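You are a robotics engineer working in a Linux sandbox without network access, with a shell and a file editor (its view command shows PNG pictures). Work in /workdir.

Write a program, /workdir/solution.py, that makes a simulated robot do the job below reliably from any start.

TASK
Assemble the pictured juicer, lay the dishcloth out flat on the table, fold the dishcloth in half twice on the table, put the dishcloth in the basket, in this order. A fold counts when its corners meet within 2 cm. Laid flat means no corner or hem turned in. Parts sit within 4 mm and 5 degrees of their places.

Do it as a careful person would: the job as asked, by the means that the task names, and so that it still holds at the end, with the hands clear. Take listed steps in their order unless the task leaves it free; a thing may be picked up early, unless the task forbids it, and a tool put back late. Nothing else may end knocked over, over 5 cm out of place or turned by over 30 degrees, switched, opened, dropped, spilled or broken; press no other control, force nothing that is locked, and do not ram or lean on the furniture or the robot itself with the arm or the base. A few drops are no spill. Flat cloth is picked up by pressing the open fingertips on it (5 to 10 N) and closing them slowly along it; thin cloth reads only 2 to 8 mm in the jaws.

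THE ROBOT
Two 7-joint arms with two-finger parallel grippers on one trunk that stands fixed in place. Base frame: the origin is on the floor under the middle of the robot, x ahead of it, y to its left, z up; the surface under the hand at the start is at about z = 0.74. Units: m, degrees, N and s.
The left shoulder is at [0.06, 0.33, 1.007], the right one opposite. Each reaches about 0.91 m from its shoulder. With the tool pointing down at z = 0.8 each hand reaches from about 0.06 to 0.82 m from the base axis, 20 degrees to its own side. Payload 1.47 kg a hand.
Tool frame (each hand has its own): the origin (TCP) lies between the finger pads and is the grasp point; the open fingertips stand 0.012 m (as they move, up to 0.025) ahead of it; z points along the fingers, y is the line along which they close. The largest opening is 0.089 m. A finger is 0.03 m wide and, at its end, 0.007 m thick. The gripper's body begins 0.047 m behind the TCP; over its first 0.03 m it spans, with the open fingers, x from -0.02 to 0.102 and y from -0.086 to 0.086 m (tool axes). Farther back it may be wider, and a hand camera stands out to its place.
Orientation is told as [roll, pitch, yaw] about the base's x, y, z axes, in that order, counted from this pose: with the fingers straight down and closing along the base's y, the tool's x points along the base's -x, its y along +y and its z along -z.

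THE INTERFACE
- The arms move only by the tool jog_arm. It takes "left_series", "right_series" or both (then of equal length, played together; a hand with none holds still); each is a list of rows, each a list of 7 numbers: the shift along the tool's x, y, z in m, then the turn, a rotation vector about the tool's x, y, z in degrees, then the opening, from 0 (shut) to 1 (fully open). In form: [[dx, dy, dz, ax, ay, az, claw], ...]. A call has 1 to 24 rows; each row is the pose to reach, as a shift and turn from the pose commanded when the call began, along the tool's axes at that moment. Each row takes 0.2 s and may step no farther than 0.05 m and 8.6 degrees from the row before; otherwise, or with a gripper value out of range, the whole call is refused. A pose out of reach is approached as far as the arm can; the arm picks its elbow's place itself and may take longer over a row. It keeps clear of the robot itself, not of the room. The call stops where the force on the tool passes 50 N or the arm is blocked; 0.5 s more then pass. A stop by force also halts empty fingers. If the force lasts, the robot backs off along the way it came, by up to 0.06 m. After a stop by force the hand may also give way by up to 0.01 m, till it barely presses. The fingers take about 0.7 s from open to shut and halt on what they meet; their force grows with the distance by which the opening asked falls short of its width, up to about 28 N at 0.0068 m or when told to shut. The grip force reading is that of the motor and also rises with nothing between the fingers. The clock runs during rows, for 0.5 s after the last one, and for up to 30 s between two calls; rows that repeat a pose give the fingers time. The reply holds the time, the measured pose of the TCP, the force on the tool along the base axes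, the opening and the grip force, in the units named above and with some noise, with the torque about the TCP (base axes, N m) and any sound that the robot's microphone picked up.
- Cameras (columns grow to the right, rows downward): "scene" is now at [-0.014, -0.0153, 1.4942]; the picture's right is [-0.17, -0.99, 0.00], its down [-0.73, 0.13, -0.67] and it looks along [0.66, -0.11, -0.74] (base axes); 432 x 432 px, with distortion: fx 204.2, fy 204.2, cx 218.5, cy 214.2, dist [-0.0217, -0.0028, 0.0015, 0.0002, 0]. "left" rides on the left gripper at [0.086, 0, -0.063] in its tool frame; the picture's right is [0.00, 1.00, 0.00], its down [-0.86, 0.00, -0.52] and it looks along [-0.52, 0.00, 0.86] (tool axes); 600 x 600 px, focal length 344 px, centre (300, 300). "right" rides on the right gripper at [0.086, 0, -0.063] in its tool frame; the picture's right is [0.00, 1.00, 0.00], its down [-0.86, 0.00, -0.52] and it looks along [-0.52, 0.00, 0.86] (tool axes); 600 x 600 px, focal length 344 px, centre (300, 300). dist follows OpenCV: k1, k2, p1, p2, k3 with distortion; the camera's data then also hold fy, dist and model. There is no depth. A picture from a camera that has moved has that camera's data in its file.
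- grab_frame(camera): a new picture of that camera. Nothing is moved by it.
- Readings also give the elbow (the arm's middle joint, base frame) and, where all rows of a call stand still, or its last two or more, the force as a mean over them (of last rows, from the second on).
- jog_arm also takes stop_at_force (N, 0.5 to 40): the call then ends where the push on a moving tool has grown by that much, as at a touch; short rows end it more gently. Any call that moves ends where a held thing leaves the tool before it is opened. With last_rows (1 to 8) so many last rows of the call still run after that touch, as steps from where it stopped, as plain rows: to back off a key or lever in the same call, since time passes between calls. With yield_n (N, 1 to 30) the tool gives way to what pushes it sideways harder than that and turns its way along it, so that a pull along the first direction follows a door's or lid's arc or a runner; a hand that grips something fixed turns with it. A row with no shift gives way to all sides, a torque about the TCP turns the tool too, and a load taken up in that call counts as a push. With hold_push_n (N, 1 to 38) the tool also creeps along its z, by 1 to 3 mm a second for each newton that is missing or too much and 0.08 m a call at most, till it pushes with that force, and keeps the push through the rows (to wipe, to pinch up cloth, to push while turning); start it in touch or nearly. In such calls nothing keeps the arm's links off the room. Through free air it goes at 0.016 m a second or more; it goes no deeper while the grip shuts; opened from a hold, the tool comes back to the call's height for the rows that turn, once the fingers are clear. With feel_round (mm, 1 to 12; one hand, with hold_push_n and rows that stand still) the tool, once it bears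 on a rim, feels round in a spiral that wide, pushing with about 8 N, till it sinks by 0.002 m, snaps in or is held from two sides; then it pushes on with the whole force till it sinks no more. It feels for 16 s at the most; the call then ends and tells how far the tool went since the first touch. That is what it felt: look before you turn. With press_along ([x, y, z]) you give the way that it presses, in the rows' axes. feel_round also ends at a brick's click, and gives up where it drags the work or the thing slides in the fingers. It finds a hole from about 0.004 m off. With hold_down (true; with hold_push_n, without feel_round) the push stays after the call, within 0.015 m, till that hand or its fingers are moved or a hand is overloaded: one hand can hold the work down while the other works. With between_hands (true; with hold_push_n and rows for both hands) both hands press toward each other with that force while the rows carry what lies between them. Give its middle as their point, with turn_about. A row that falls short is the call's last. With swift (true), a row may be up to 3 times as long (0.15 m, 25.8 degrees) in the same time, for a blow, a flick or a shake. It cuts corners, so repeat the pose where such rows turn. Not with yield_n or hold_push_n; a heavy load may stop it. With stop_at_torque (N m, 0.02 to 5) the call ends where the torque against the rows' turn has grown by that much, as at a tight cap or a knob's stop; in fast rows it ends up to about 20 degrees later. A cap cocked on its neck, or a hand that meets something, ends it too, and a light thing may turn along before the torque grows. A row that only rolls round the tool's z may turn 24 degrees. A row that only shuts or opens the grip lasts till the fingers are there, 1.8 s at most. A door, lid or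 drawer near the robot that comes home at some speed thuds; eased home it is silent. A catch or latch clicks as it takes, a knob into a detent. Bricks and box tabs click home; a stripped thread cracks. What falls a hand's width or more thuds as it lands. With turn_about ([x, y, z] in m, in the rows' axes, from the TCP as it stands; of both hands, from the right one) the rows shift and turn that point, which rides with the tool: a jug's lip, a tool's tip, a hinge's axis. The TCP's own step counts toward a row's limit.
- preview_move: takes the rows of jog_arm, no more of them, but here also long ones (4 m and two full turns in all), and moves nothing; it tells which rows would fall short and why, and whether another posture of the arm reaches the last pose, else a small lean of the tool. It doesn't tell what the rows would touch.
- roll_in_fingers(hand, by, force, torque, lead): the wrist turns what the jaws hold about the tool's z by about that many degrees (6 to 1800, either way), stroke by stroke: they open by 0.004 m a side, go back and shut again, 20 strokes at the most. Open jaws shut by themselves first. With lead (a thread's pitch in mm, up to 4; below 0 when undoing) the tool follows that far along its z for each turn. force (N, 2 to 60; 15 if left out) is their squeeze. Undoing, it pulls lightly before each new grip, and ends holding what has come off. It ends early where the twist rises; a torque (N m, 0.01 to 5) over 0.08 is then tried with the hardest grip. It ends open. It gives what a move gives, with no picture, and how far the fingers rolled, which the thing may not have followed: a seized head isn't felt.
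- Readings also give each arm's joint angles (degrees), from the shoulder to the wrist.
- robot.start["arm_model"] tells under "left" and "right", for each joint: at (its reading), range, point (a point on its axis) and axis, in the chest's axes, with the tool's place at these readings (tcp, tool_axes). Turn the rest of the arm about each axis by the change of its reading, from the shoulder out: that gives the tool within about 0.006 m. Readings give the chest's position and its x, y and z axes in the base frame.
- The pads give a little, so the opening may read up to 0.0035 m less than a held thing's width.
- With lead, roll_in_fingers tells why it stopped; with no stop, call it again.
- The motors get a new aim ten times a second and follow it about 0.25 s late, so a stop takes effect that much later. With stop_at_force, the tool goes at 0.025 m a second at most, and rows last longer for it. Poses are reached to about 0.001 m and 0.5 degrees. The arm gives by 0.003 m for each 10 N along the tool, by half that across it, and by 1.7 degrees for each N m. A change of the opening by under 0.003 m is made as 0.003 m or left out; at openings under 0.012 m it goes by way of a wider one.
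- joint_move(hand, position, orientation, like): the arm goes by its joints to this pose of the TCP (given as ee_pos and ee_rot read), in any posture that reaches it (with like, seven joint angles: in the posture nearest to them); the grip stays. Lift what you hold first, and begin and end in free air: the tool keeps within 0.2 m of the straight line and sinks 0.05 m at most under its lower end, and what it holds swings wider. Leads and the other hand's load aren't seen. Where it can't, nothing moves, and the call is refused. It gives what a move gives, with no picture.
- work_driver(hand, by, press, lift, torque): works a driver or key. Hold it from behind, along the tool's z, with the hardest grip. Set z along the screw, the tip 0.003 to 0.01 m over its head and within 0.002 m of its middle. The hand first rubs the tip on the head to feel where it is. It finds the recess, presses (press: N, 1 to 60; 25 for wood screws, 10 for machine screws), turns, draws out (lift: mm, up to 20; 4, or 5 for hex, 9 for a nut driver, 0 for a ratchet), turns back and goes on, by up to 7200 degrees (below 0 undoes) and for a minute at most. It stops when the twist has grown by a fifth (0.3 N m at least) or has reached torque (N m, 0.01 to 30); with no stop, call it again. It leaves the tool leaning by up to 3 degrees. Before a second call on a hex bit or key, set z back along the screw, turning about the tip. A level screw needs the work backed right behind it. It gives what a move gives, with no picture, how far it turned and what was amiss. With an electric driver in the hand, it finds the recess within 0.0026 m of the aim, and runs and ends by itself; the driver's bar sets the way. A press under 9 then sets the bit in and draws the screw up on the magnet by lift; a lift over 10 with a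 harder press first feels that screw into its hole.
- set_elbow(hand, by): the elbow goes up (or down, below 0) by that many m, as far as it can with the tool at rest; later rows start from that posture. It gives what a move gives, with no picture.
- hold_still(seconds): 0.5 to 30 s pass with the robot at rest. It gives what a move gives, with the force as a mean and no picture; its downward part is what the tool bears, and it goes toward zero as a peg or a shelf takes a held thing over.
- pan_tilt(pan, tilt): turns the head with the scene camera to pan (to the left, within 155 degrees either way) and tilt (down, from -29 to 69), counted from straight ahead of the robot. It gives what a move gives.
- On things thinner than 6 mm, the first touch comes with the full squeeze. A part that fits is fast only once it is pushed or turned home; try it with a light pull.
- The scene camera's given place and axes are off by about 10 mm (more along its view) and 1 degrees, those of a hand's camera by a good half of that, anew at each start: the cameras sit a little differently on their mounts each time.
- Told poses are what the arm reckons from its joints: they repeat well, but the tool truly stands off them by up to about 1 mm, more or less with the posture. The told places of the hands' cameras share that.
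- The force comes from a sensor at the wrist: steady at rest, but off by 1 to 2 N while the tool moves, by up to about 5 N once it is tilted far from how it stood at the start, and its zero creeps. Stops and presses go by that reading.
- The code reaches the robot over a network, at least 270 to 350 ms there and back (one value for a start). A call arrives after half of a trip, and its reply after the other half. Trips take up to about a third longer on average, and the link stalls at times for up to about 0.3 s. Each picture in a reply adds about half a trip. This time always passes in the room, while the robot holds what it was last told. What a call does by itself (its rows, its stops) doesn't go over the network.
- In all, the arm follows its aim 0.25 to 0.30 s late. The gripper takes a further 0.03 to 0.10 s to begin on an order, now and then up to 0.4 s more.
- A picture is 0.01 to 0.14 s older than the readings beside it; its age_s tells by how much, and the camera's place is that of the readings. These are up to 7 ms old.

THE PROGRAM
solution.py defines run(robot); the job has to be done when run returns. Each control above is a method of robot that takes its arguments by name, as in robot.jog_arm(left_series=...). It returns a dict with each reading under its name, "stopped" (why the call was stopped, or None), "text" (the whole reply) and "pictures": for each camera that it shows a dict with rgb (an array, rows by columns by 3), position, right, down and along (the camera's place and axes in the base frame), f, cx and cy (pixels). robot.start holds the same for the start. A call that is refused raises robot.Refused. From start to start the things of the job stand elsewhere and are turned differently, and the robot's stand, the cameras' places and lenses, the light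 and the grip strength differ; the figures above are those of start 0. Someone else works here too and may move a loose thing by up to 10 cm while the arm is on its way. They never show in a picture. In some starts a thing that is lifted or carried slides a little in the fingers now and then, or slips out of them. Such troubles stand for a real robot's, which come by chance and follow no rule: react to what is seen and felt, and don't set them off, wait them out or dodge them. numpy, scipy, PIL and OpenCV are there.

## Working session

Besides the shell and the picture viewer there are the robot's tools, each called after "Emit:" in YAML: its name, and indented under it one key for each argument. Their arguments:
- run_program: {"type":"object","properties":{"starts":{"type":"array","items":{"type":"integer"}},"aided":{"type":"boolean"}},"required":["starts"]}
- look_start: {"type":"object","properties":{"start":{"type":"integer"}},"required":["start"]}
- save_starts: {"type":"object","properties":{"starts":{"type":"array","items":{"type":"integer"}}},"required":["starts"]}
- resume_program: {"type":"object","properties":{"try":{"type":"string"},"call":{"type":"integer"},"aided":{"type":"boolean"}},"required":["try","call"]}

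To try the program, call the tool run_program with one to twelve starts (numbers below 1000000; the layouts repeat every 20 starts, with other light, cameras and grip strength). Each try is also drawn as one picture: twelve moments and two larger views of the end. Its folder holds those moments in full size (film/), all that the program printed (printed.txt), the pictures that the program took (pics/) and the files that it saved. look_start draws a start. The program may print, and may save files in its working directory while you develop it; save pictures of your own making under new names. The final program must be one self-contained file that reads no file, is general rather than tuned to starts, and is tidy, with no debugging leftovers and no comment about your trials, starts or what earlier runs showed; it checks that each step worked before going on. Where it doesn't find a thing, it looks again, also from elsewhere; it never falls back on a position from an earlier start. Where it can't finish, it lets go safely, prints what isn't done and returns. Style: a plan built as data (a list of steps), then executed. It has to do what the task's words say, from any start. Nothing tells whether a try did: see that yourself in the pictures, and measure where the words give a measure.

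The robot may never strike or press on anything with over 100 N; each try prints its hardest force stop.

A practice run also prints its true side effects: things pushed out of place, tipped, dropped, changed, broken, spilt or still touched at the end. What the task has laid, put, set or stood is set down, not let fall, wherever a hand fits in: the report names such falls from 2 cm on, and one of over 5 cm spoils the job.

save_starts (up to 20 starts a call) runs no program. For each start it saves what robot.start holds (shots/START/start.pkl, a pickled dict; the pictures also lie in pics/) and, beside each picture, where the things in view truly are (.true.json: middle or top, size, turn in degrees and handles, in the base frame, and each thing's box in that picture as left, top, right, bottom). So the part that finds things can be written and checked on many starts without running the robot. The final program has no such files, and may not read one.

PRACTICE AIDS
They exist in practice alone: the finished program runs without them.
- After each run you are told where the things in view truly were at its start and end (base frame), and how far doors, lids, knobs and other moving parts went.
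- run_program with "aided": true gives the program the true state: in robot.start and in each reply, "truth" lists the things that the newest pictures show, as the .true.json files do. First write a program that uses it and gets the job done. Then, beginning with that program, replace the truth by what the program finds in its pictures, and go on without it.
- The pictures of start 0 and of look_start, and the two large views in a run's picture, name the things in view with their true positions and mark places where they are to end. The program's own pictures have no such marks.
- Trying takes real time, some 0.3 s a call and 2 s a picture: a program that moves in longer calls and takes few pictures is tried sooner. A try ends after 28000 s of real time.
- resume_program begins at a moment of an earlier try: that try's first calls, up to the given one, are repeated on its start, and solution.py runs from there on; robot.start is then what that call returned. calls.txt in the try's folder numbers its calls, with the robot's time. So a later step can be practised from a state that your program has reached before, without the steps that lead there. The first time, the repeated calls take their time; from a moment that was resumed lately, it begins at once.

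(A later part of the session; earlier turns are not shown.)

```bash
cd /workdir; cat src/e_cloth.py
```

```text
# ---------------------------------------------------------------- handling the cloth

PINCH_OPENING = 0.042
PINCH_FORCE = 8
PINCH_PITCHES = (0, 6, -6, 12, -12, 18, -18)
PINCH_DEPTHS = (-0.005, 0.002)
CORNER_INSETS = (0.011, 0.024, 0.04, 0.055)
FLAP = PINCH_OPENING + PINCH_DEPTHS[0]
JUICER_SHAPE = ((0.095, TABLE + 0.11), (0.068, TABLE + 0.15), (0.03, TABLE + 0.18))
HANG_HEIGHT = TABLE + 0.39
SLIDE_OPENING = 0.08
BESIDE_BASE = -0.51
OVERHANG = 0.04
SCOOP_LEAN = 45
SCOOP_PATH = ((-0.07, 0.03), (-0.07, -0.048), (-0.009, -0.048), (-0.007, 0.0))


class Slip(Trouble):
    """The cloth has left a hand."""


@dataclass(frozen=True)
class Pinch:
    """The open hand's pose on a hem, the way into the cloth, and the hem's spot beside the fingers."""
    tool: np.ndarray
    inward: np.ndarray
    hem: np.ndarray

    @property
    def flap(self):
        """The way from the hem to the inner finger, where the fingers meet."""
        return tips_of(self.tool, PINCH_OPENING)[:2] + PINCH_OPENING / 2 * self.inward - self.hem


def pinch_at(hem, inward, yaw, depth, tilt=2, pitch=0):
    """A pinch with the outer finger `depth` inside a hem, at a yaw near the given one."""
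    yaw += wrap(bearing(across(inward)) - yaw, 180)
    tool = tips_at(hem + (depth + PINCH_OPENING / 2) * inward, TABLE + FINGER_WIDTH / 2 * abs(toward(pitch)[1]),
                   yaw, pitch * toward(yaw) + tilt * inward, PINCH_OPENING)
    return Pinch(tool, inward, hem)


def tips_of(tool, opening=0.0):
    """A tool's pose, moved to the middle between its fingertips."""
    return tool + np.r_[tip_ahead(opening) * axes_of(tool)[:, 2], 0, 0, 0]


def laying_curve(drop, room, power=1.4):
    """How far back and how high a hand passes so that hanging cloth comes to lie behind it.

    What `room` there is beyond the cloth's `drop` goes into drawing it along, first and last.
    """
    angles, last = np.linspace(0, math.pi / 2, 15), np.clip((room - drop) / 2, 0, 0.025)
    run = min(room, drop)
    curve = np.c_[last + run * (1 - np.sin(angles) ** (2 / power)), (drop - 0.02) * np.cos(angles) ** (2 / power)]
    return np.vstack([(room, curve[0, 1]), curve, (0, 0)])


class Cloth:
    """The dishcloth, its basket, and both hands' work on them."""

    def __init__(self, body, juicer):
        self.body, self.juicer = body, juicer
        self.outline = self.basket = self.edge = None
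        self.pinches, self.tried = {}, []

    # Looking

    def search(self):
        """Find the cloth, the basket and the table's edge from high above."""
        self.body.park("left")
        views = survey(self.body, "right", CLOTH_SURVEY)
        self.basket = find_basket(views, (0.75, -0.3), (0.22, 0.25))
        self.edge = table_edge(views)
        self.outline = Outline(views, (0.45, -0.3), step=0.002)

    def views_of(self, xy, *stations):
        """Pictures by the right hand from stations (shift, slant), with the left hand out of the way."""
        if self.body.aim["left"][1] < 0.3:
            self.body.park("left")
        tools = [viewpoint(np.r_[xy + shift, TABLE], 0.46, 180, slant) for shift, slant in stations]
        return self.body.survey("right", map(self.body.arms["right"].nearest, tools))

    def look(self):
        """Measure the cloth's outline from two sides; look farther afield if it is not to be seen."""
        for _ in range(3):
            views = self.views_of(self.outline.centre, ((-0.1, -0.08), 15), ((-0.1, 0.08), 31))
            try:
                self.outline = Outline(views, self.outline.centre)
            except Trouble:
                self.search()
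                continue
            log("look", SPY.outline(self.outline))
            if self.outline.whole:
                return self.outline
        raise Trouble("the dishcloth is not to be seen as a whole")

    def basket_views(self):
        return self.views_of(self.basket.centre, ((0, -0.08), -10), ((0, 0.08), -15))

    def corner_below(self, hand, corner):
        """A corner as the hovering hand sees it, or None if it is no longer about there."""
        try:
            seen = Outline([self.body.look(hand)], corner.place, half=0.1).same_as(corner)
        except Trouble:
            return None
        log("below", hand, corner.place, seen and (seen.place, round(seen.quality, 2)), SPY.cloth())
        return seen

    # Pinching

    def clearance(self, tool, opening):
        """The hand's distance from the juicer and the basket."""
        points = hand_points(tool, opening)
        radial = np.linalg.norm(points[:, :2] - self.juicer.seen[STAND].foot[:2], axis=1)
        gaps = [np.maximum(radial - radius, points[:, 2] - top) for radius, top in JUICER_SHAPE]
        gaps.append(np.maximum(self.basket.distance(points[:, :2]), points[:, 2] - BASKET_RIM - 0.005))
        return float(np.min(gaps))

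    def plan_corner(self, hand, corner, yaw, depth=PINCH_DEPTHS[0]):
        """A pinch with room and reach on that side of a corner which runs along the yaw, or None."""
        arm = self.body.arms[hand]
        hem, side = sorted((corner.onward, corner.backward), key=lambda way: -abs(way @ toward(yaw)))
        inward = across(hem) * np.sign(across(hem) @ side)
        for deeper, inset, pitch in itertools.product((0, 0.01, 0.02), CORNER_INSETS, PINCH_PITCHES):
            pinch = pinch_at(corner.place + inset * hem, inward, yaw, depth + deeper, pitch=pitch)
            if (not arm.strain(pinch.tool) and not arm.strain(shifted(pinch.tool, z=0.08))
                    and self.clearance(pinch.tool, PINCH_OPENING) > 0.004 and self.body.reaches(hand, pinch.tool)):
                return pinch
        return None

    def hover(self, hand, tool, opening=PINCH_OPENING, elbow_out=0.0):
        body, level = self.body, self.juicer.level()
        if elbow_out:
            body.swing(hand, body.arms[hand].nearest(at_height(tool, level + 0.05)), elbow_out)
        body.travel(hand, shifted(tool, z=0.08), level, opening)

    def pinch(self, hand, pinch):
        """Press the open fingertips on the cloth and draw the outer one in; tell whether they hold it."""
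        body, drawn = self.body, PINCH_OPENING / 2 * pinch.inward
        body.move(hand, shifted(pinch.tool, z=0.04), shifted(pinch.tool, z=0.012), step=0.02)
        tool, shares = body.aim[hand], np.r_[np.zeros(7), np.linspace(0, 1, 12)]
        body.move(hand, *(np.r_[shifted(tool, share * drawn), (1 - share) * PINCH_OPENING] for share in shares),
                  wait=2, hold_push_n=PINCH_FORCE, press_along=(-UP @ axes_of(tool)).tolist())
        for _ in range(2):
            if not body.move(hand, np.r_[shifted(pinch.tool, drawn, 0.012), 0], wait=1):
                break
        log("pinched", hand, body.width(hand), SPY.cloth())
        self.pinches[hand] = pinch
        if not self.holds(hand):
            body.grip(hand, PINCH_OPENING)
            body.move(hand, shifted(pinch.tool, z=0.08))
        return self.holds(hand)

    def holds(self, hand):
        return self.body.opening[hand] == 0 and 0.0007 < self.body.width(hand) < 0.02

    def take_corner(self, hand, corner, yaw, elbow_out=0.0):
        """Look at a corner from close by and pinch it; tell how far it had moved."""
        pinch, seen = self.plan_corner(hand, corner, yaw), corner
        if pinch:
            self.hover(hand, pinch.tool, elbow_out=elbow_out)
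        for depth in PINCH_DEPTHS:
            seen = pinch and self.corner_below(hand, seen)
            pinch = seen and self.plan_corner(hand, seen, yaw, depth)
            if pinch and self.pinch(hand, pinch):
                return length(seen.place - corner.place)
        raise Trouble(f"the {hand} hand has not got hold of the dishcloth")

    def slide(self, spot, *moves):
        """Press on the cloth and lead it over the table through moves (place, twist)."""
        body = self.body
        tool = tips_at(spot, TABLE + 0.004, 180 + wrap(bearing(across(self.outline.lengthwise)), 180),
                       opening=SLIDE_OPENING)
        self.hover("right", tool, SLIDE_OPENING)
        if not self.outline.shows_in(body.look("right")):
            return False
        body.move("right", shifted(tool, z=0.008), step=0.02)
        body.move("right", body.aim["right"], wait=9, hold_push_n=4)
        pressed = body.aim["right"]
        for place, twist in moves:
            goal = at_height(pressed + pose(place - spot, 0, twist), body.aim["right"][2])
            body.move("right", goal, step=0.008, hold_push_n=4)
        body.move("right", shifted(body.aim["right"], z=0.06))
        return True

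    # Carrying

    def tips(self, hand):
        return tips_of(self.body.aim[hand])

    def holding_pose(self, hand, tips):
        return self.body.arms[hand].leaning(tips[:2], tips[2], tips[5], tips[3:5])

    def carry(self, ways, **options):
        """Lead the fingertips that hold the cloth through poses."""
        self.body.follow({hand: [self.holding_pose(hand, tips) for tips in way] for hand, way in ways.items()},
                         **options)
        if not all(map(self.holds, ways)) or "left the tool" in str(self.body.reading["stopped"]):
            raise Slip("the dishcloth has slipped from a hand")

    def hem_ways(self, span, direction, middles):
        """Both hands' ways as they hold a hem that runs in a direction; one behind the other, they lean apart."""
        ways = {"left": [], "right": []}
        for *middle, z in middles:
            apart = ramp(direction, -90, -20) * ramp(z, TABLE + 0.06, TABLE + 0.28)
            near, far = (middle + side * span / 2 * toward(direction) for side in (-1, 1))
            ways["left"].append(pose(near, z, direction + 180, (0, -60 * apart * ramp(-near[1], 0.02, 0.35))))
            ways["right"].append(pose(far, z, direction + 180, (15 * apart, 30 * apart)))
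        return ways

    def smooth_out(self, outwards):
        """Let go by pressing on the table and pushing the hem outward with the leading finger."""
        body, shares = self.body, np.r_[np.zeros(4), np.linspace(0, 1, 12)]
        body.follow({hand: [np.r_[shifted(body.aim[hand], opening / 2 * way), opening]
                            for opening in shares * PINCH_OPENING] for hand, way in outwards.items()},
                    wait=1, hold_push_n=4)
        body.follow({hand: [shifted(body.aim[hand], z=0.06)] for hand in outwards}, step=0.015)
        log("released", SPY.cloth())

    def wipe_out(self, outwards):
        """Let go of a hem that has been turned over, and stroke it flat with the trailing finger."""
        body, ways = self.body, {}
        for hand, way in outwards.items():
            opened = shifted(body.aim[hand], PINCH_OPENING / 2 * way)
            ways[hand] = [np.r_[opened, PINCH_OPENING], shifted(opened, (length(self.pinches[hand].flap) + 0.016) * way)]
        body.follow(ways, step=0.004)
        body.follow({hand: [shifted(body.aim[hand], z=0.06)] for hand in outwards}, step=0.02)
        log("released", SPY.cloth())

    def outward(self, hand):
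        """Where the side of the hand is that was outside the hem as it pinched."""
        pinch = self.pinches[hand]
        return -toward(bearing(pinch.inward) + self.body.aim[hand][5] - pinch.tool[5])

    def put_down(self):
        """Trail what the hands still hold onto the table, and let go of it."""
        body, holding = self.body, list(filter(self.holds, HANDS))
        for hand in HANDS:
            if hand not in holding:
                body.grip(hand, max(body.opening[hand], PINCH_OPENING))
                body.park(hand)
        ways = {hand: [at_height(self.tips(hand), TABLE + 0.006) * [1, 1, 1, 0, 0, 1]] for hand in holding}
        outwards = {hand: self.outward(hand) for hand in holding}
        if len(holding) == 1 and self.tips(*holding)[2] > TABLE + 0.1:
            end = self.place() + (0.15, -0.05)
            ways[holding[0]] = [pose(end - (0, back), TABLE + 0.006 + up, 180) for back, up in laying_curve(0.42, 0.4)]
            outwards[holding[0]] = toward(90)
        if holding:
            body.follow({hand: [self.holding_pose(hand, tips) for tips in way] for hand, way in ways.items()}, step=0.03)
            self.smooth_out(outwards)

    # Spreading

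    def place(self):
        """The near left corner of the place where the cloth is to lie."""
        return np.array([self.edge + 0.022, min(self.juicer.seen[STAND].foot[1] - 0.125, -0.1)])

    def sides(self):
        """Pairs of spots that may share a hem, each with its merit."""
        corners = self.outline.corners
        for (count, first), (other, second) in itertools.permutations(enumerate(corners), 2):
            way = unit(second.place - first.place)
            facing = ramp(min(first.onward @ way, -second.backward @ way), 0.3, 0.8)
            yield first, second, facing * (1.0 if (other - count) % len(corners) == 1 else 0.5)
        for corner, sense in itertools.product(corners, (1, -1)):
            for spot in self.outline.hem_from(corner, sense):
                yield corner, spot, 0.35 * ramp(length(spot.place - corner.place), 0.05, 0.3)

    def best_side(self):
        """The two spots that most surely share a hem and that the hands can take, the left hand's first."""
        choices = []
        for *pair, merit in self.sides():
            left, right = sorted(pair, key=lambda spot: spot.place @ toward(-45))
            places, apart = np.r_[left.place, right.place], length(left.place - right.place)
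            merit *= left.quality * right.quality * ramp(apart, 0.14, 0.2) * ramp(apart, 0.45, 0.41)
            choices.append((merit * 0.5 ** sum(length(places - each) < 0.06 for each in self.tried), left, right))
        for merit, left, right in sorted(choices, key=lambda choice: -choice[0]):
            yaw = bearing(right.place - left.place) + 180
            if merit > 0.004 and self.plan_corner("left", left, yaw) and self.plan_corner("right", right, yaw):
                log("side", round(merit, 3), left.place, left.sense, right.place, right.sense)
                self.tried.append(np.r_[left.place, right.place])
                return left, right
        return None

    def span(self):
        return length(self.tips("right")[:3] - self.tips("left")[:3])

    def tension(self):
        """How hard the hem pulls the hands together."""
        self.body.reading = self.body.robot.hold_still(seconds=0.5)
        return (self.body.force("left") - self.body.force("right")) @ unit(
            self.tips("right")[:3] - self.tips("left")[:3]) / 2

    def hang(self, direction):
        """Lift the cloth by both hands and draw its hem taut; tell how far apart they are."""
        middle, span = np.r_[self.place() + (0.17, -0.12), HANG_HEIGHT], min(self.span() - 0.01, 0.3)
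        self.carry({hand: [at_height(self.tips(hand), TABLE + 0.1), *way]
                    for hand, way in self.hem_ways(span, direction, [middle]).items()}, step=0.03, wait=3)
        slack = self.tension()
        log("hung", span, slack, SPY.cloth())
        for _ in range(5):
            self.carry(self.hem_ways(0.42, direction, [middle]), stop_at_force=3, step=0.01)
            pull = self.tension() - slack
            log("stretched", self.span(), pull, SPY.cloth())
            if pull > 1 or self.span() > 0.41:
                break
        return self.span() - pull / 600 - 0.002

    def shake_out(self, left, right):
        """Take the cloth by two spots of a hem, let it hang and lay it down again."""
        direction = bearing(right.place - left.place)
        self.take_corner("right", right, direction + 180, elbow_out=0.18)
        self.carry({"right": [pose(self.tips("right"), TABLE + 0.03, self.tips("right")[5], (0, 30))]})
        self.take_corner("left", left, direction + 180)
        span = self.hang(np.clip(direction, -90, -20))
        direction, way, (long, wide) = ((0, toward(90), CLOTH_SIZE) if span < 0.31
                                        else (-90, toward(180), CLOTH_SIZE[::-1]))
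        end = np.r_[self.place() + wide / 2 * toward(direction) - FLAP * way, TABLE + 0.008]
        for room in np.arange(long + 0.05, long - 0.15, -0.01):
            middles = [end + np.r_[-back * way, up] for back, up in laying_curve(long - FLAP, room)]
            ways = self.hem_ways(span, direction, [middles[0] + 0.04 * UP, *middles])
            if not self.body.arms["left"].strain(self.holding_pose("left", ways["left"][0])):
                break
        self.carry({hand: way[:1] for hand, way in ways.items()}, step=0.03, wait=4)
        log("over", room, SPY.cloth())
        self.carry({hand: way[1:] for hand, way in ways.items()}, step=0.045)
        log("laid", SPY.cloth())
        turned_over = direction and self.outward("right") @ way < 0
        (self.wipe_out if turned_over else self.smooth_out)(dict.fromkeys(HANDS, way))

    def draw_out(self):
        """Lift the cloth with the right hand, by a corner if one can be had, and trail it onto the table."""
        for corner in sorted(self.outline.corners, key=lambda corner: -corner.quality):
            yaw = 180 + wrap(bearing(corner.onward), 180)
            if self.plan_corner("right", corner, yaw):
                log("draw", corner.place)
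                self.take_corner("right", corner, yaw)
                self.carry({"right": [at_height(self.tips("right"), HANG_HEIGHT)]}, step=0.03)
                return self.put_down()
        raise Trouble("no corner of the dishcloth can be taken")

    def spread(self):
        """Shake the cloth out until it is seen to lie flat."""
        for _ in range(14):
            outline = self.look()
            if outline.is_rectangle(CLOTH_SIZE, 0.014, 0.01) and min(corner.quality for corner in outline.quad) > 0.4:
                return
            side = self.best_side()
            try:
                self.shake_out(*side) if side else self.draw_out()
            except Trouble:
                log("SLIP", sys.exc_info()[1])
                self.put_down()
        raise Trouble("the dishcloth does not lie flat")

    # Folding

    def fold_over(self, targets, height):
        """Carry the pinched spots of a hem over to their targets and let them go at this height."""
        ways = {}
        for hand, target in targets.items():
            start = self.tips(hand)
            end = pose(target - self.pinches[hand].flap, TABLE + height, start[5])
            arch = 0.36 * length(end[:2] - start[:2])
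            ways[hand] = [shifted(start + (end - start) * (1 - math.cos(angle)) / 2, z=arch * math.sin(angle))
                          for angle in np.linspace(0, math.pi, 15)[1:]]
        self.carry(ways, step=0.02, wait=1)
        log("over", SPY.cloth())
        self.wipe_out({hand: -self.outward(hand) for hand in targets})

    def fold_lengthwise(self):
        """Fold the far hem onto the near one with both hands."""
        near_left, near_right, far_right, far_left = self.outline.quad
        targets = {}
        for hand, corner, partner in (("right", far_right, near_right), ("left", far_left, near_left)):
            if self.take_corner(hand, corner, 90) > 0.012:
                raise Trouble("the dishcloth has moved")
            pinch = self.pinches[hand]
            along = across(pinch.inward)
            targets[hand] = partner.place + along * (along @ (pinch.hem - corner.place))
        self.fold_over(targets, 0.008)
        if not self.look().is_rectangle(CLOTH_SIZE / (1, 2), (0.016, 0.012), (0.012, 0.006)):
            raise Trouble("the corners of the first fold do not meet")

    def ends(self):
        """The middles of the cloth's left and right ends."""
        near_left, near_right, far_right, far_left = (corner.place for corner in self.outline.quad)
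        return (near_left + far_left) / 2, (near_right + far_right) / 2

    def fold_across(self):
        """Fold the left end onto the right one with the right hand, after making room beside the juicer."""
        for _ in range(4):
            left, right = self.ends()
            way = unit(right - left)
            pinch = pinch_at(left, way, 180, PINCH_DEPTHS[0], tilt=7)
            if self.clearance(pinch.tool, PINCH_OPENING) < 0.008:
                shift = next(each * toward(-90) for each in np.arange(0.02, 1, 0.01)
                             if self.clearance(shifted(pinch.tool, (0, -each)), PINCH_OPENING) > 0.02)
                self.slide(right - 0.08 * way, (right - 0.08 * way + shift, 0))
            else:
                self.hover("right", pinch.tool)
                if self.outline.shows_in(self.body.look("right")) and self.pinch("right", pinch):
                    self.fold_over({"right": right - 0.013 * way}, 0.014)
                    break
            self.look()
        if not self.look().is_rectangle(CLOTH_SIZE / 2, (0.016, 0.014), (0.006, 0.012)):
            raise Trouble("the corners of the second fold do not meet")

    # Stowing

    def jut_out(self):
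        """Turn the folded cloth and slide its open end over the table's edge, beside the robot's base."""
        for _ in range(3):
            left, right = self.ends()
            middle, twist = (left + right) / 2, wrap(180 - bearing(right - left))
            turning = np.array([self.edge + 0.135, middle[1]])
            end = np.array([self.edge - OVERHANG + length(right - left) / 2, BESIDE_BASE])
            if self.slide(middle, (turning, 0), (turning, twist), (np.r_[turning[0], end[1]], twist), (end, twist)):
                self.outline.centre = end
                return
            self.look()
        raise Trouble("the dishcloth keeps moving")

    def scoop(self):
        """Take the end that juts out between the fingers, from below and above."""
        def jaws(low, opening):
            x, z = np.add(low, (self.edge, TABLE)) + opening / 2 * toward(SCOOP_LEAN)
            return np.r_[tips_at((x, self.outline.centre[1]), z, 90, (SCOOP_LEAN, 0), opening), opening]

        body, way = self.body, [jaws(low, 0.085) for low in SCOOP_PATH]
        body.move("right", way[0])
        if body.move("right", *way[1:], step=0.012):
            raise Trouble("the right hand is held up at the table's edge")
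        body.move("right", *(jaws(SCOOP_PATH[-1], opening) for opening in np.linspace(0.085, 0, 10)), wait=3)
        self.pinches["right"] = pinch_at(self.outline.centre, toward(0), 90, 0)
        log("scooped", body.width("right"), SPY.cloth())

    def stow(self):
        """Take the folded cloth by its open end and lay it in the basket."""
        self.basket = find_basket(self.basket_views(), self.basket.centre, 0.13)
        self.jut_out()
        self.scoop()
        start, way = self.tips("right"), toward(self.basket.yaw)
        drop = CLOTH_SIZE[0] / 2 - OVERHANG
        end = self.basket.centre + (CLOTH_SIZE[0] / 4 - OVERHANG - 0.008) * way
        lifting = [pose(start[:2] + (back, 0), start[2] + up, 90, start[3:5] * (1 - up / drop))
                   for back, up in laying_curve(drop, drop - 0.03)[::-1]]
        laying = [pose(end - back * way, BASKET_FLOOR + 0.012 + up, self.basket.yaw + 270, -15 * way * (1 - up / drop))
                  for back, up in laying_curve(drop + 0.01, drop - 0.02)]
        high = BASKET_RIM + drop + 0.045
        self.carry({"right": [*lifting, at_height(lifting[-1], high), at_height(laying[0], high)]}, step=0.02, wait=3)
        log("over", SPY.cloth())
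        SPY.snap()
        self.carry({"right": laying}, step=0.02)
        self.body.grip("right", 0.024)
        self.body.move("right", shifted(self.body.aim["right"], 0.015 * way, 0.06), step=0.01)
        views = self.basket_views()
        self.basket, self.outline = find_basket(views, self.basket.centre, 0.05), Outline(views, self.basket.centre)
        log("look", SPY.outline(self.outline))
        log("stowed", self.basket.distance(self.outline.points).max())
        if self.basket.distance(self.outline.points).max() > 0.01:
            raise Trouble("the dishcloth is not in the basket")
```

```bash
cd /workdir; cat src/d_outline.py src/f_plan.py; cat dev/x8.py; cat dev/build.sh dev/res.sh
```

```text
# ---------------------------------------------------------------- finding the cloth and the basket

CLOTH_SIZE = np.array([0.396, 0.294])
BASKET_SIZE = np.array([0.264, 0.214])
BASKET_FLOOR = TABLE + 0.005
BASKET_RIM = TABLE + 0.04
SPACING = 0.002


@dataclass(frozen=True)
class Corner:
    """A vertex of an outline, the ways that its sides run, and how true a corner it looks.

    With a sense, it is a plain spot of a hem, and its ways lead along the hem and into the cloth.
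    """
    place: np.ndarray
    onward: np.ndarray
    backward: np.ndarray
    quality: float
    sense: int = 0


def flawless(*flaws):
    return 1 / (1 + sum(flaw ** 2 for flaw in flaws))


class Outline:
    """The cloth's outline on the table, counter-clockwise, as all the views agree on it."""

    def __init__(self, views, centre, half=0.42, step=0.001):
        grid = Map(centre, half, step)
        reds = np.array([grid.of(view, view.colours["red"], TABLE + 0.002) for view in views])
        shown = np.array([grid.of(view, view.unhidden, TABLE + 0.002) for view in views]) > 0.9
        anywhere = (reds * shown).max(0)
        everywhere = np.where(shown, reds, 1).min(0) * shown.any(0)
        mask = (cv2.GaussianBlur(everywhere, (0, 0), 1.0) > 0.5).astype(np.uint8)
        contours = cv2.findContours(mask, cv2.RETR_EXTERNAL, cv2.CHAIN_APPROX_NONE)[0]
        contour = max(contours, key=cv2.contourArea, default=np.zeros((1, 1, 2), np.int32))
        self.area = cv2.contourArea(contour) * step ** 2
        if self.area < 0.003:
            raise Trouble("the dishcloth is not to be seen")
        cells = contour[:, 0, ::-1]
        self.whole = bool(cv2.erode(shown.any(0).astype(np.uint8), np.ones((7, 7)))[tuple(cells.T)].all())
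        parallax = cv2.distanceTransform((anywhere > 0.5).astype(np.uint8), cv2.DIST_L2, 3)
        points = np.c_[grid.origin + step * cells, step * parallax[tuple(cells.T)]]
        points = gaussian_filter1d(points, 1.5, axis=0, mode="wrap")
        run = np.r_[0, np.cumsum(np.linalg.norm(np.diff(points[:, :2], axis=0), axis=1))]
        even = np.column_stack([np.interp(np.arange(0, run[-1], SPACING), run, column) for column in points.T])
        self.points, self.raised = even[:, :2], even[:, 2]
        (x, y), sides, angle = cv2.minAreaRect(self.points.astype(np.float32))
        self.centre, self.size = np.array([x, y]), sorted(sides, reverse=True)
        self.lengthwise = toward(angle + 90 * (sides[1] > sides[0]))

    def index_of(self, place):
        return int(np.argmin(np.linalg.norm(self.points - place, axis=1)))

    def side(self, index, sense):
        """The line through the next points in one sense: its middle, way, bend and height."""
        near = (index + sense * np.arange(3, 19)) % len(self.points)
        middle = self.points[near].mean(0)
        _, spread, axes = np.linalg.svd(self.points[near] - middle)
        way = axes[0] * np.sign(axes[0] @ (middle - self.points[index]))
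        return middle, way, spread[1] / 4, self.raised[near].mean()

    def corner(self, index):
        """Fit a corner to the outline on both sides of one of its points."""
        (first, second), (onward, backward), bends, heights = zip(self.side(index, 1), self.side(index, -1))
        skew = wrap(bearing(backward) - bearing(onward) - 90)
        place = first + onward * np.linalg.lstsq(np.c_[onward, -backward], second - first)[0][0]
        blunt = np.linalg.norm(self.points - place, axis=1).min()
        return Corner(place if blunt < 0.005 else self.points[index], onward, backward,
                      flawless(skew / 20, sum(bends) / 0.002, blunt / 0.006, sum(heights) / 0.014))

    def hem_spot(self, index, sense):
        _, way, bend, height = self.side(index, sense)
        return Corner(self.points[index], way, sense * across(way), flawless(bend / 0.001, height / 0.004), sense)

    def hem_from(self, corner, sense):
        """Spots along the outline from a corner, as far as it keeps its direction."""
        start, last = self.index_of(corner.place), corner.onward if sense > 0 else corner.backward
        for count in range(20, int(CLOTH_SIZE[0] / SPACING), 5):
            spot = self.hem_spot((start + sense * count) % len(self.points), -sense)
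            if -spot.onward @ last < 0.95 or -spot.onward @ unit(spot.place - corner.place) < 0.85:
                return
            last = -spot.onward
            yield spot

    def same_as(self, corner):
        """This outline's corner or spot that matches one seen before, or None."""
        if corner.sense:
            seen = self.hem_spot(self.index_of(corner.place), corner.sense)
        else:
            seen = min(self.corners, key=lambda each: length(each.place - corner.place))
        return seen if length(seen.place - corner.place) < 0.04 and seen.onward @ corner.onward > 0.7 else None

    def shows_in(self, view):
        """Whether the cloth still lies as it did."""
        normals = np.gradient(self.points, axis=0)[:, ::-1] * (-1, 1) / SPACING
        rings = np.array([np.c_[self.points + aside * normals, np.full(len(normals), TABLE + 0.002)]
                          for aside in (0.007, -0.014)])
        shown = view.sample(view.unhidden, rings).min(0) > 0.9
        inside, outside = view.sample(view.colours["red"], rings)[:, shown] > 0.5
        log("shows", shown.sum(), (inside & ~outside).mean())
        return (inside & ~outside).sum() >= 0.75 * shown.sum()

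    @cached_property
    def corners(self):
        """The chief vertices of the outline's hull, counter-clockwise."""
        hull = sorted(cv2.convexHull(self.points.astype(np.float32), returnPoints=False).ravel())
        while len(hull) > 3:
            here = self.points[hull]
            before, after = np.roll(here, 1, 0) - here, np.roll(here, -1, 0) - here
            heights = (abs(before[:, 0] * after[:, 1] - before[:, 1] * after[:, 0])
                       / np.linalg.norm(after - before, axis=1))
            if heights.min() > 0.012:
                break
            del hull[np.argmin(heights)]
        return [max((self.corner((index + shift) % len(self.points)) for shift in range(-8, 9, 2)),
                    key=lambda corner: corner.quality) for index in hull]

    @cached_property
    def quad(self):
        """The corners at the near left, the near right, the far right and the far left."""
        askew = wrap(bearing(self.lengthwise), 90)
        return [max(self.corners, key=lambda corner: corner.place @ toward(askew + angle))
                for angle in (135, 225, 315, 45)]

    def is_rectangle(self, size, under, over):
        """Whether it has four straight sides of this size, give or take, with its length along y."""
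        corners = np.array([corner.place for corner in self.quad])
        sides = np.roll(corners, -1, 0) - corners
        excess = np.linalg.norm(sides, axis=1).reshape(2, 2) - size
        depths = np.array([(self.points - corner) @ across(unit(side)) for corner, side in zip(corners, sides)])
        log("rect", excess.ravel(), depths.min(0).min().round(4), depths.min(0).max().round(4), [round(c.quality, 2) for c in self.quad])
        return bool((excess > -np.array(under)).all() and (excess < over).all() and abs(depths.min(0)).max() < 0.016)


@dataclass(frozen=True)
class Basket:
    centre: np.ndarray
    yaw: float

    def distance(self, xy):
        """How far points lie outside the rim; below zero, inside it."""
        local = (xy - self.centre) @ np.column_stack([toward(self.yaw), toward(self.yaw + 90)])
        beyond = abs(local) - BASKET_SIZE / 2 + 0.02
        return np.linalg.norm(np.maximum(beyond, 0), axis=-1) + np.minimum(beyond.max(-1), 0) - 0.02


def blend(grid, views, images, z):
    """The mean of what the views show on a grid."""
    shown = [grid.of(view, view.unhidden, z) > 0.99 for view in views]
    shown = [cv2.erode(each.astype(np.float32), np.ones((5, 5)))[..., None] for each in shown]
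    return sum(each * np.atleast_3d(image) for each, image in zip(shown, images)) / (sum(shown) + 0.3)


def find_basket(views, centre, half, step=0.003):
    """The basket, by the edges of its rim and its golden colour."""
    grid, patch = Map(centre, np.add(half, 0.18), step), Map((0, 0), 0.18, step)
    edges = blend(grid, views, [edge_field(grid.of(view, view.light, BASKET_RIM), 0.04) for view in views],
                  BASKET_RIM)
    wicker = blend(grid, views, [grid.of(view, view.colours["wicker"], BASKET_RIM) for view in views],
                   BASKET_RIM)[..., 0]
    found = []
    for yaw in range(-180, 0, 3):
        distance = Basket(np.zeros(2), yaw).distance(patch.xy).astype(np.float32)
        angle = 2 * np.arctan2(*np.gradient(distance))
        rim, inside, around = (zone.astype(np.float32) / zone.sum() for zone in (
            abs(distance + 0.004) < 0.006, abs(distance + 0.02) < 0.015, abs(distance - 0.025) < 0.01))
        score = (cv2.filter2D(edges[..., 0], -1, rim * np.cos(angle))
                 + cv2.filter2D(edges[..., 1], -1, rim * np.sin(angle))
                 + cv2.filter2D(wicker, -1, 0.5 * (inside - around)))
        found.append((float(score.max()), Basket(grid.peak(score), yaw)))
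    score, basket = max(found, key=lambda each: each[0])
    log("basket", score, basket)
    if score < 0.3:
        raise Trouble("the basket is not to be seen")
    return basket


def table_edge(views):
    """Where along x the bright top begins."""
    grid = Map((0.3, -0.25), (0.18, 0.3), 0.002)
    steps = [np.gradient(grid.of(view, view.light[..., 0].copy(), TABLE), axis=0) for view in views]
    return float(grid.xy[np.argmax(np.clip(blend(grid, views, steps, TABLE), -0.3, 0.3).sum((1, 2))), 0, 0])


# ---------------------------------------------------------------- the plan

SPREAD = "lay the dishcloth out flat"
SETBACKS = 5


@dataclass(frozen=True)
class Step:
    """An action that raises Trouble unless it has worked, and the step to go back to in that case."""
    goal: str
    action: Callable
    back_to: str = ""


def make_plan(body, juicer, cloth):
    return [
        Step("find the juicer's parts", juicer.search),
        Step("true up the left camera", juicer.true_up),
        *(Step(f"fit the {fitting.part.name}", partial(juicer.fit, fitting)) for fitting in FITTINGS),
        Step("find the dishcloth and the basket", cloth.search),
        Step(SPREAD, cloth.spread),
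        Step("fold the dishcloth once", cloth.fold_lengthwise, back_to=SPREAD),
        Step("fold the dishcloth again", cloth.fold_across, back_to=SPREAD),
        Step("put the dishcloth in the basket", cloth.stow, back_to=SPREAD),
        Step("take the hands clear", partial(body.park, "right")),
    ]


def execute(plan, let_go):
    """Work through the steps; tell which are not done."""
    goals, count, setbacks = [step.goal for step in plan], 0, 0
    while count < len(plan):
        step = plan[count]
        try:
            log("STEP", step.goal)
            step.action()
            count += 1
        except Trouble as trouble:
            print(f"could not {step.goal}: {trouble}")
            log("TROUBLE", trouble)
            let_go()
            setbacks += 1
            if setbacks > SETBACKS:
                break
            count = goals.index(step.back_to or step.goal)
    return goals[count:]


def run(robot):
    body = Body(robot)
    juicer = Juicer(body)
    cloth = Cloth(body, juicer)
    undone = execute(make_plan(body, juicer, cloth), cloth.put_down)
    print("not done: " + "; ".join(undone) if undone else "done")
NEAREST = 0.178
def jaws(x, y, z, lean, opening):
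    x, z = (x, TABLE + z) + opening / 2 * toward(lean)
    return np.r_[tips_at((x, y), z, 90, (lean, 0), opening), opening]
def fine_edge(view, x, y):
    grid = Map((x, y), (0.012, 0.1), 0.0005)
    wood = np.gradient(grid.of(view, view.light[..., 0].copy(), TABLE), axis=0)
    return float(grid.xy[np.argmax(np.clip(blend(grid, [view], [wood], TABLE), -0.3, 0.3).sum((1, 2))), 0, 0])
def experiment(robot):
    b, J, C = restored(robot); SNAP.extend(['right', 'left'])
    nl, nr, fr, fl = C.outline.quad
    corners = {'left': nl.place, 'right': nr.place}; side = {'left': -1, 'right': 1}
    over = {'left': min(C.edge - NEAREST - 0.002, 0.012), 'right': 0.012}
    OP = 0.06; hems = {}
    for rnd in range(4):
        for h in ('right', 'left'):
            tool = tips_at(corners[h] + (0, side[h] * 0.02), TABLE + 0.06, 90, opening=0.085)
            if rnd: b.move(h, np.r_[tool, 0.085], wait=1)
            else: b.travel(h, tool, J.level(), 0.085)
            v = b.look(h); o = Outline([v], corners[h], half=0.1, step=0.0005)
            c = min(o.corners, key=lambda c: length(c.place - corners[h])); corners[h] = c.place
            band = abs(o.points[:, 1] - c.place[1] - side[h] * 0.02) < 0.015
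            hems[h] = np.array([o.points[band, 0].min(), c.place[1] + side[h] * 0.02])
            e = fine_edge(v, C.edge, c.place[1])
            log('hem', h, c.place, round(c.quality, 2), hems[h], 'edge', C.edge, e, SPY.cloth())
            if h == 'left': C.edge = e; over['left'] = min(C.edge - NEAREST - 0.002, 0.012)
        err = {h: C.edge - over[h] - hems[h][0] for h in HANDS}; dy = min(0, -0.53 - corners['right'][1])
        log('err', err, dy)
        if abs(err['left']) < 0.0012 and abs(err['right']) < 0.005: break
        tools = {h: tips_at(hems[h] + (0.06, side[h] * 0.015), TABLE + 0.004, 90, opening=OP) for h in HANDS}
        b.follow({h: [np.r_[shifted(tools[h], z=0.03), OP], shifted(tools[h], z=0.004)] for h in HANDS}, step=0.02)
        b.follow({h: [b.aim[h]] for h in HANDS}, wait=9, hold_push_n=3)
        b.follow({h: [shifted(b.aim[h], (err[h], dy))] for h in HANDS}, step=0.006, wait=2, hold_push_n=3)
        b.follow({h: [shifted(b.aim[h], z=0.03)] for h in HANDS}, step=0.015)
        for h in HANDS: corners[h] = corners[h] + (err[h], dy)
    E, LEAN, DEPTH = C.edge, 15, 0.018
    def path(h):
        x, y = hems[h]; s = over[h] - 0.005; c, d = 0.002 + 0.5 * s, 0.005 + 0.5 * s
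        x0 = max(x - c, NEAREST) if h == 'left' else x - c
        return [jaws(px, y, pz, l, 0.085) for px, pz, l in ((x0, 0.025, 8), (x0, -d, 8), (x + 0.0015, -d, 8), (x + 0.0035, 0.002, 10), (x + 0.011, 0.014, LEAN), (x + 0.021, 0.024, LEAN), (x + 0.033, 0.02, LEAN))]
    P = {h: path(h) for h in HANDS}
    for k in range(7):
        b.follow({h: [P[h][k]] for h in HANDS}, step=0.004 if k else 0.02, wait=1); SPY.snap(); log('path', k, SPY.cloth())
    b.follow({h: [jaws(hems[h][0] + 0.033, hems[h][1], 0.02, LEAN, op) for op in np.linspace(0.085, 0, 10)] for h in HANDS}, wait=3); SPY.snap()
    log('scooped', b.width('left'), b.width('right'), [C.tips(h) for h in HANDS], SPY.cloth())
    old = np.array([nl.place, nr.place]); new = np.array([corners['left'], corners['right']])
    R = turn(UP * wrap(bearing(new[1] - new[0]) - bearing(old[1] - old[0])))[:2, :2]
    far = {h: new.mean(0) + R @ (c.place - old.mean(0)) for h, c in (('left', fl), ('right', fr))}
    log('far', far)
    ways = {}
    for h in HANDS:
        start = C.tips(h); way = unit(far[h] - corners[h])
        end = pose(hems[h] + far[h] - corners[h] - DEPTH * way, TABLE + 0.008, 90)
        ways[h] = [shifted(start + (end - start) * (1 - math.cos(a)) / 2, z=0.36 * length(end[:2] - start[:2]) * math.sin(a)) for a in np.linspace(0, math.pi, 15)[1:]]
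    C.carry({h: w[:7] for h, w in ways.items()}, step=0.02); SPY.snap(); log('mid', SPY.cloth())
    C.carry({h: w[7:] for h, w in ways.items()}, step=0.02, wait=1); SPY.snap(); log('over', SPY.cloth())
    b.follow({h: [np.r_[shifted(b.aim[h], (0.015, 0)), 0.03]] for h in HANDS}, step=0.003, wait=1); SPY.snap(); log('open', SPY.cloth())
    b.follow({h: [shifted(b.aim[h], (0.015, 0), 0.004)] for h in HANDS}, step=0.004); SPY.snap(); log('wipe', SPY.cloth())
    b.follow({h: [shifted(b.aim[h], z=0.06)] for h in HANDS}, step=0.02); SPY.snap(); log('released', SPY.cloth())
    C.look()
#!/bin/bash
# build.sh [experiment file]: with a file, a practice build; without, the final program
cd /workdir
if [ -n "$1" ]; then cat src/*.py dev/hook.py "$1" > solution.py; else cat src/*.py | grep -v '^ *log(' > solution.py; fi
python3 -m py_compile solution.py && rm -rf __pycache__
#!/bin/bash
# res.sh EXPERIMENT RUN START CALL: practice build that begins from the saved state after that call (log numbering); prints the call to resume from
cd /workdir; dev/build.sh $1 && python3 - $2 $3 $4 <<'PY' >> solution.py
import sys,pickle,zlib,base64,re
d=f'runs/{int(sys.argv[1]):03d}_start{sys.argv[2]}'; S=pickle.load(open(d+'/states.pkl','rb')); n=int(sys.argv[3])
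ref=sum(1 for l in open(d+'/log.txt') if (m:=re.match(r'  #(\d+) \S+ REFUSED',l)) and int(m[1])<=n)
print('STATE =',base64.b64encode(zlib.compress(pickle.dumps((n-ref,S[n])))))
print(d,'call',n-ref,file=sys.stderr)
PY
```

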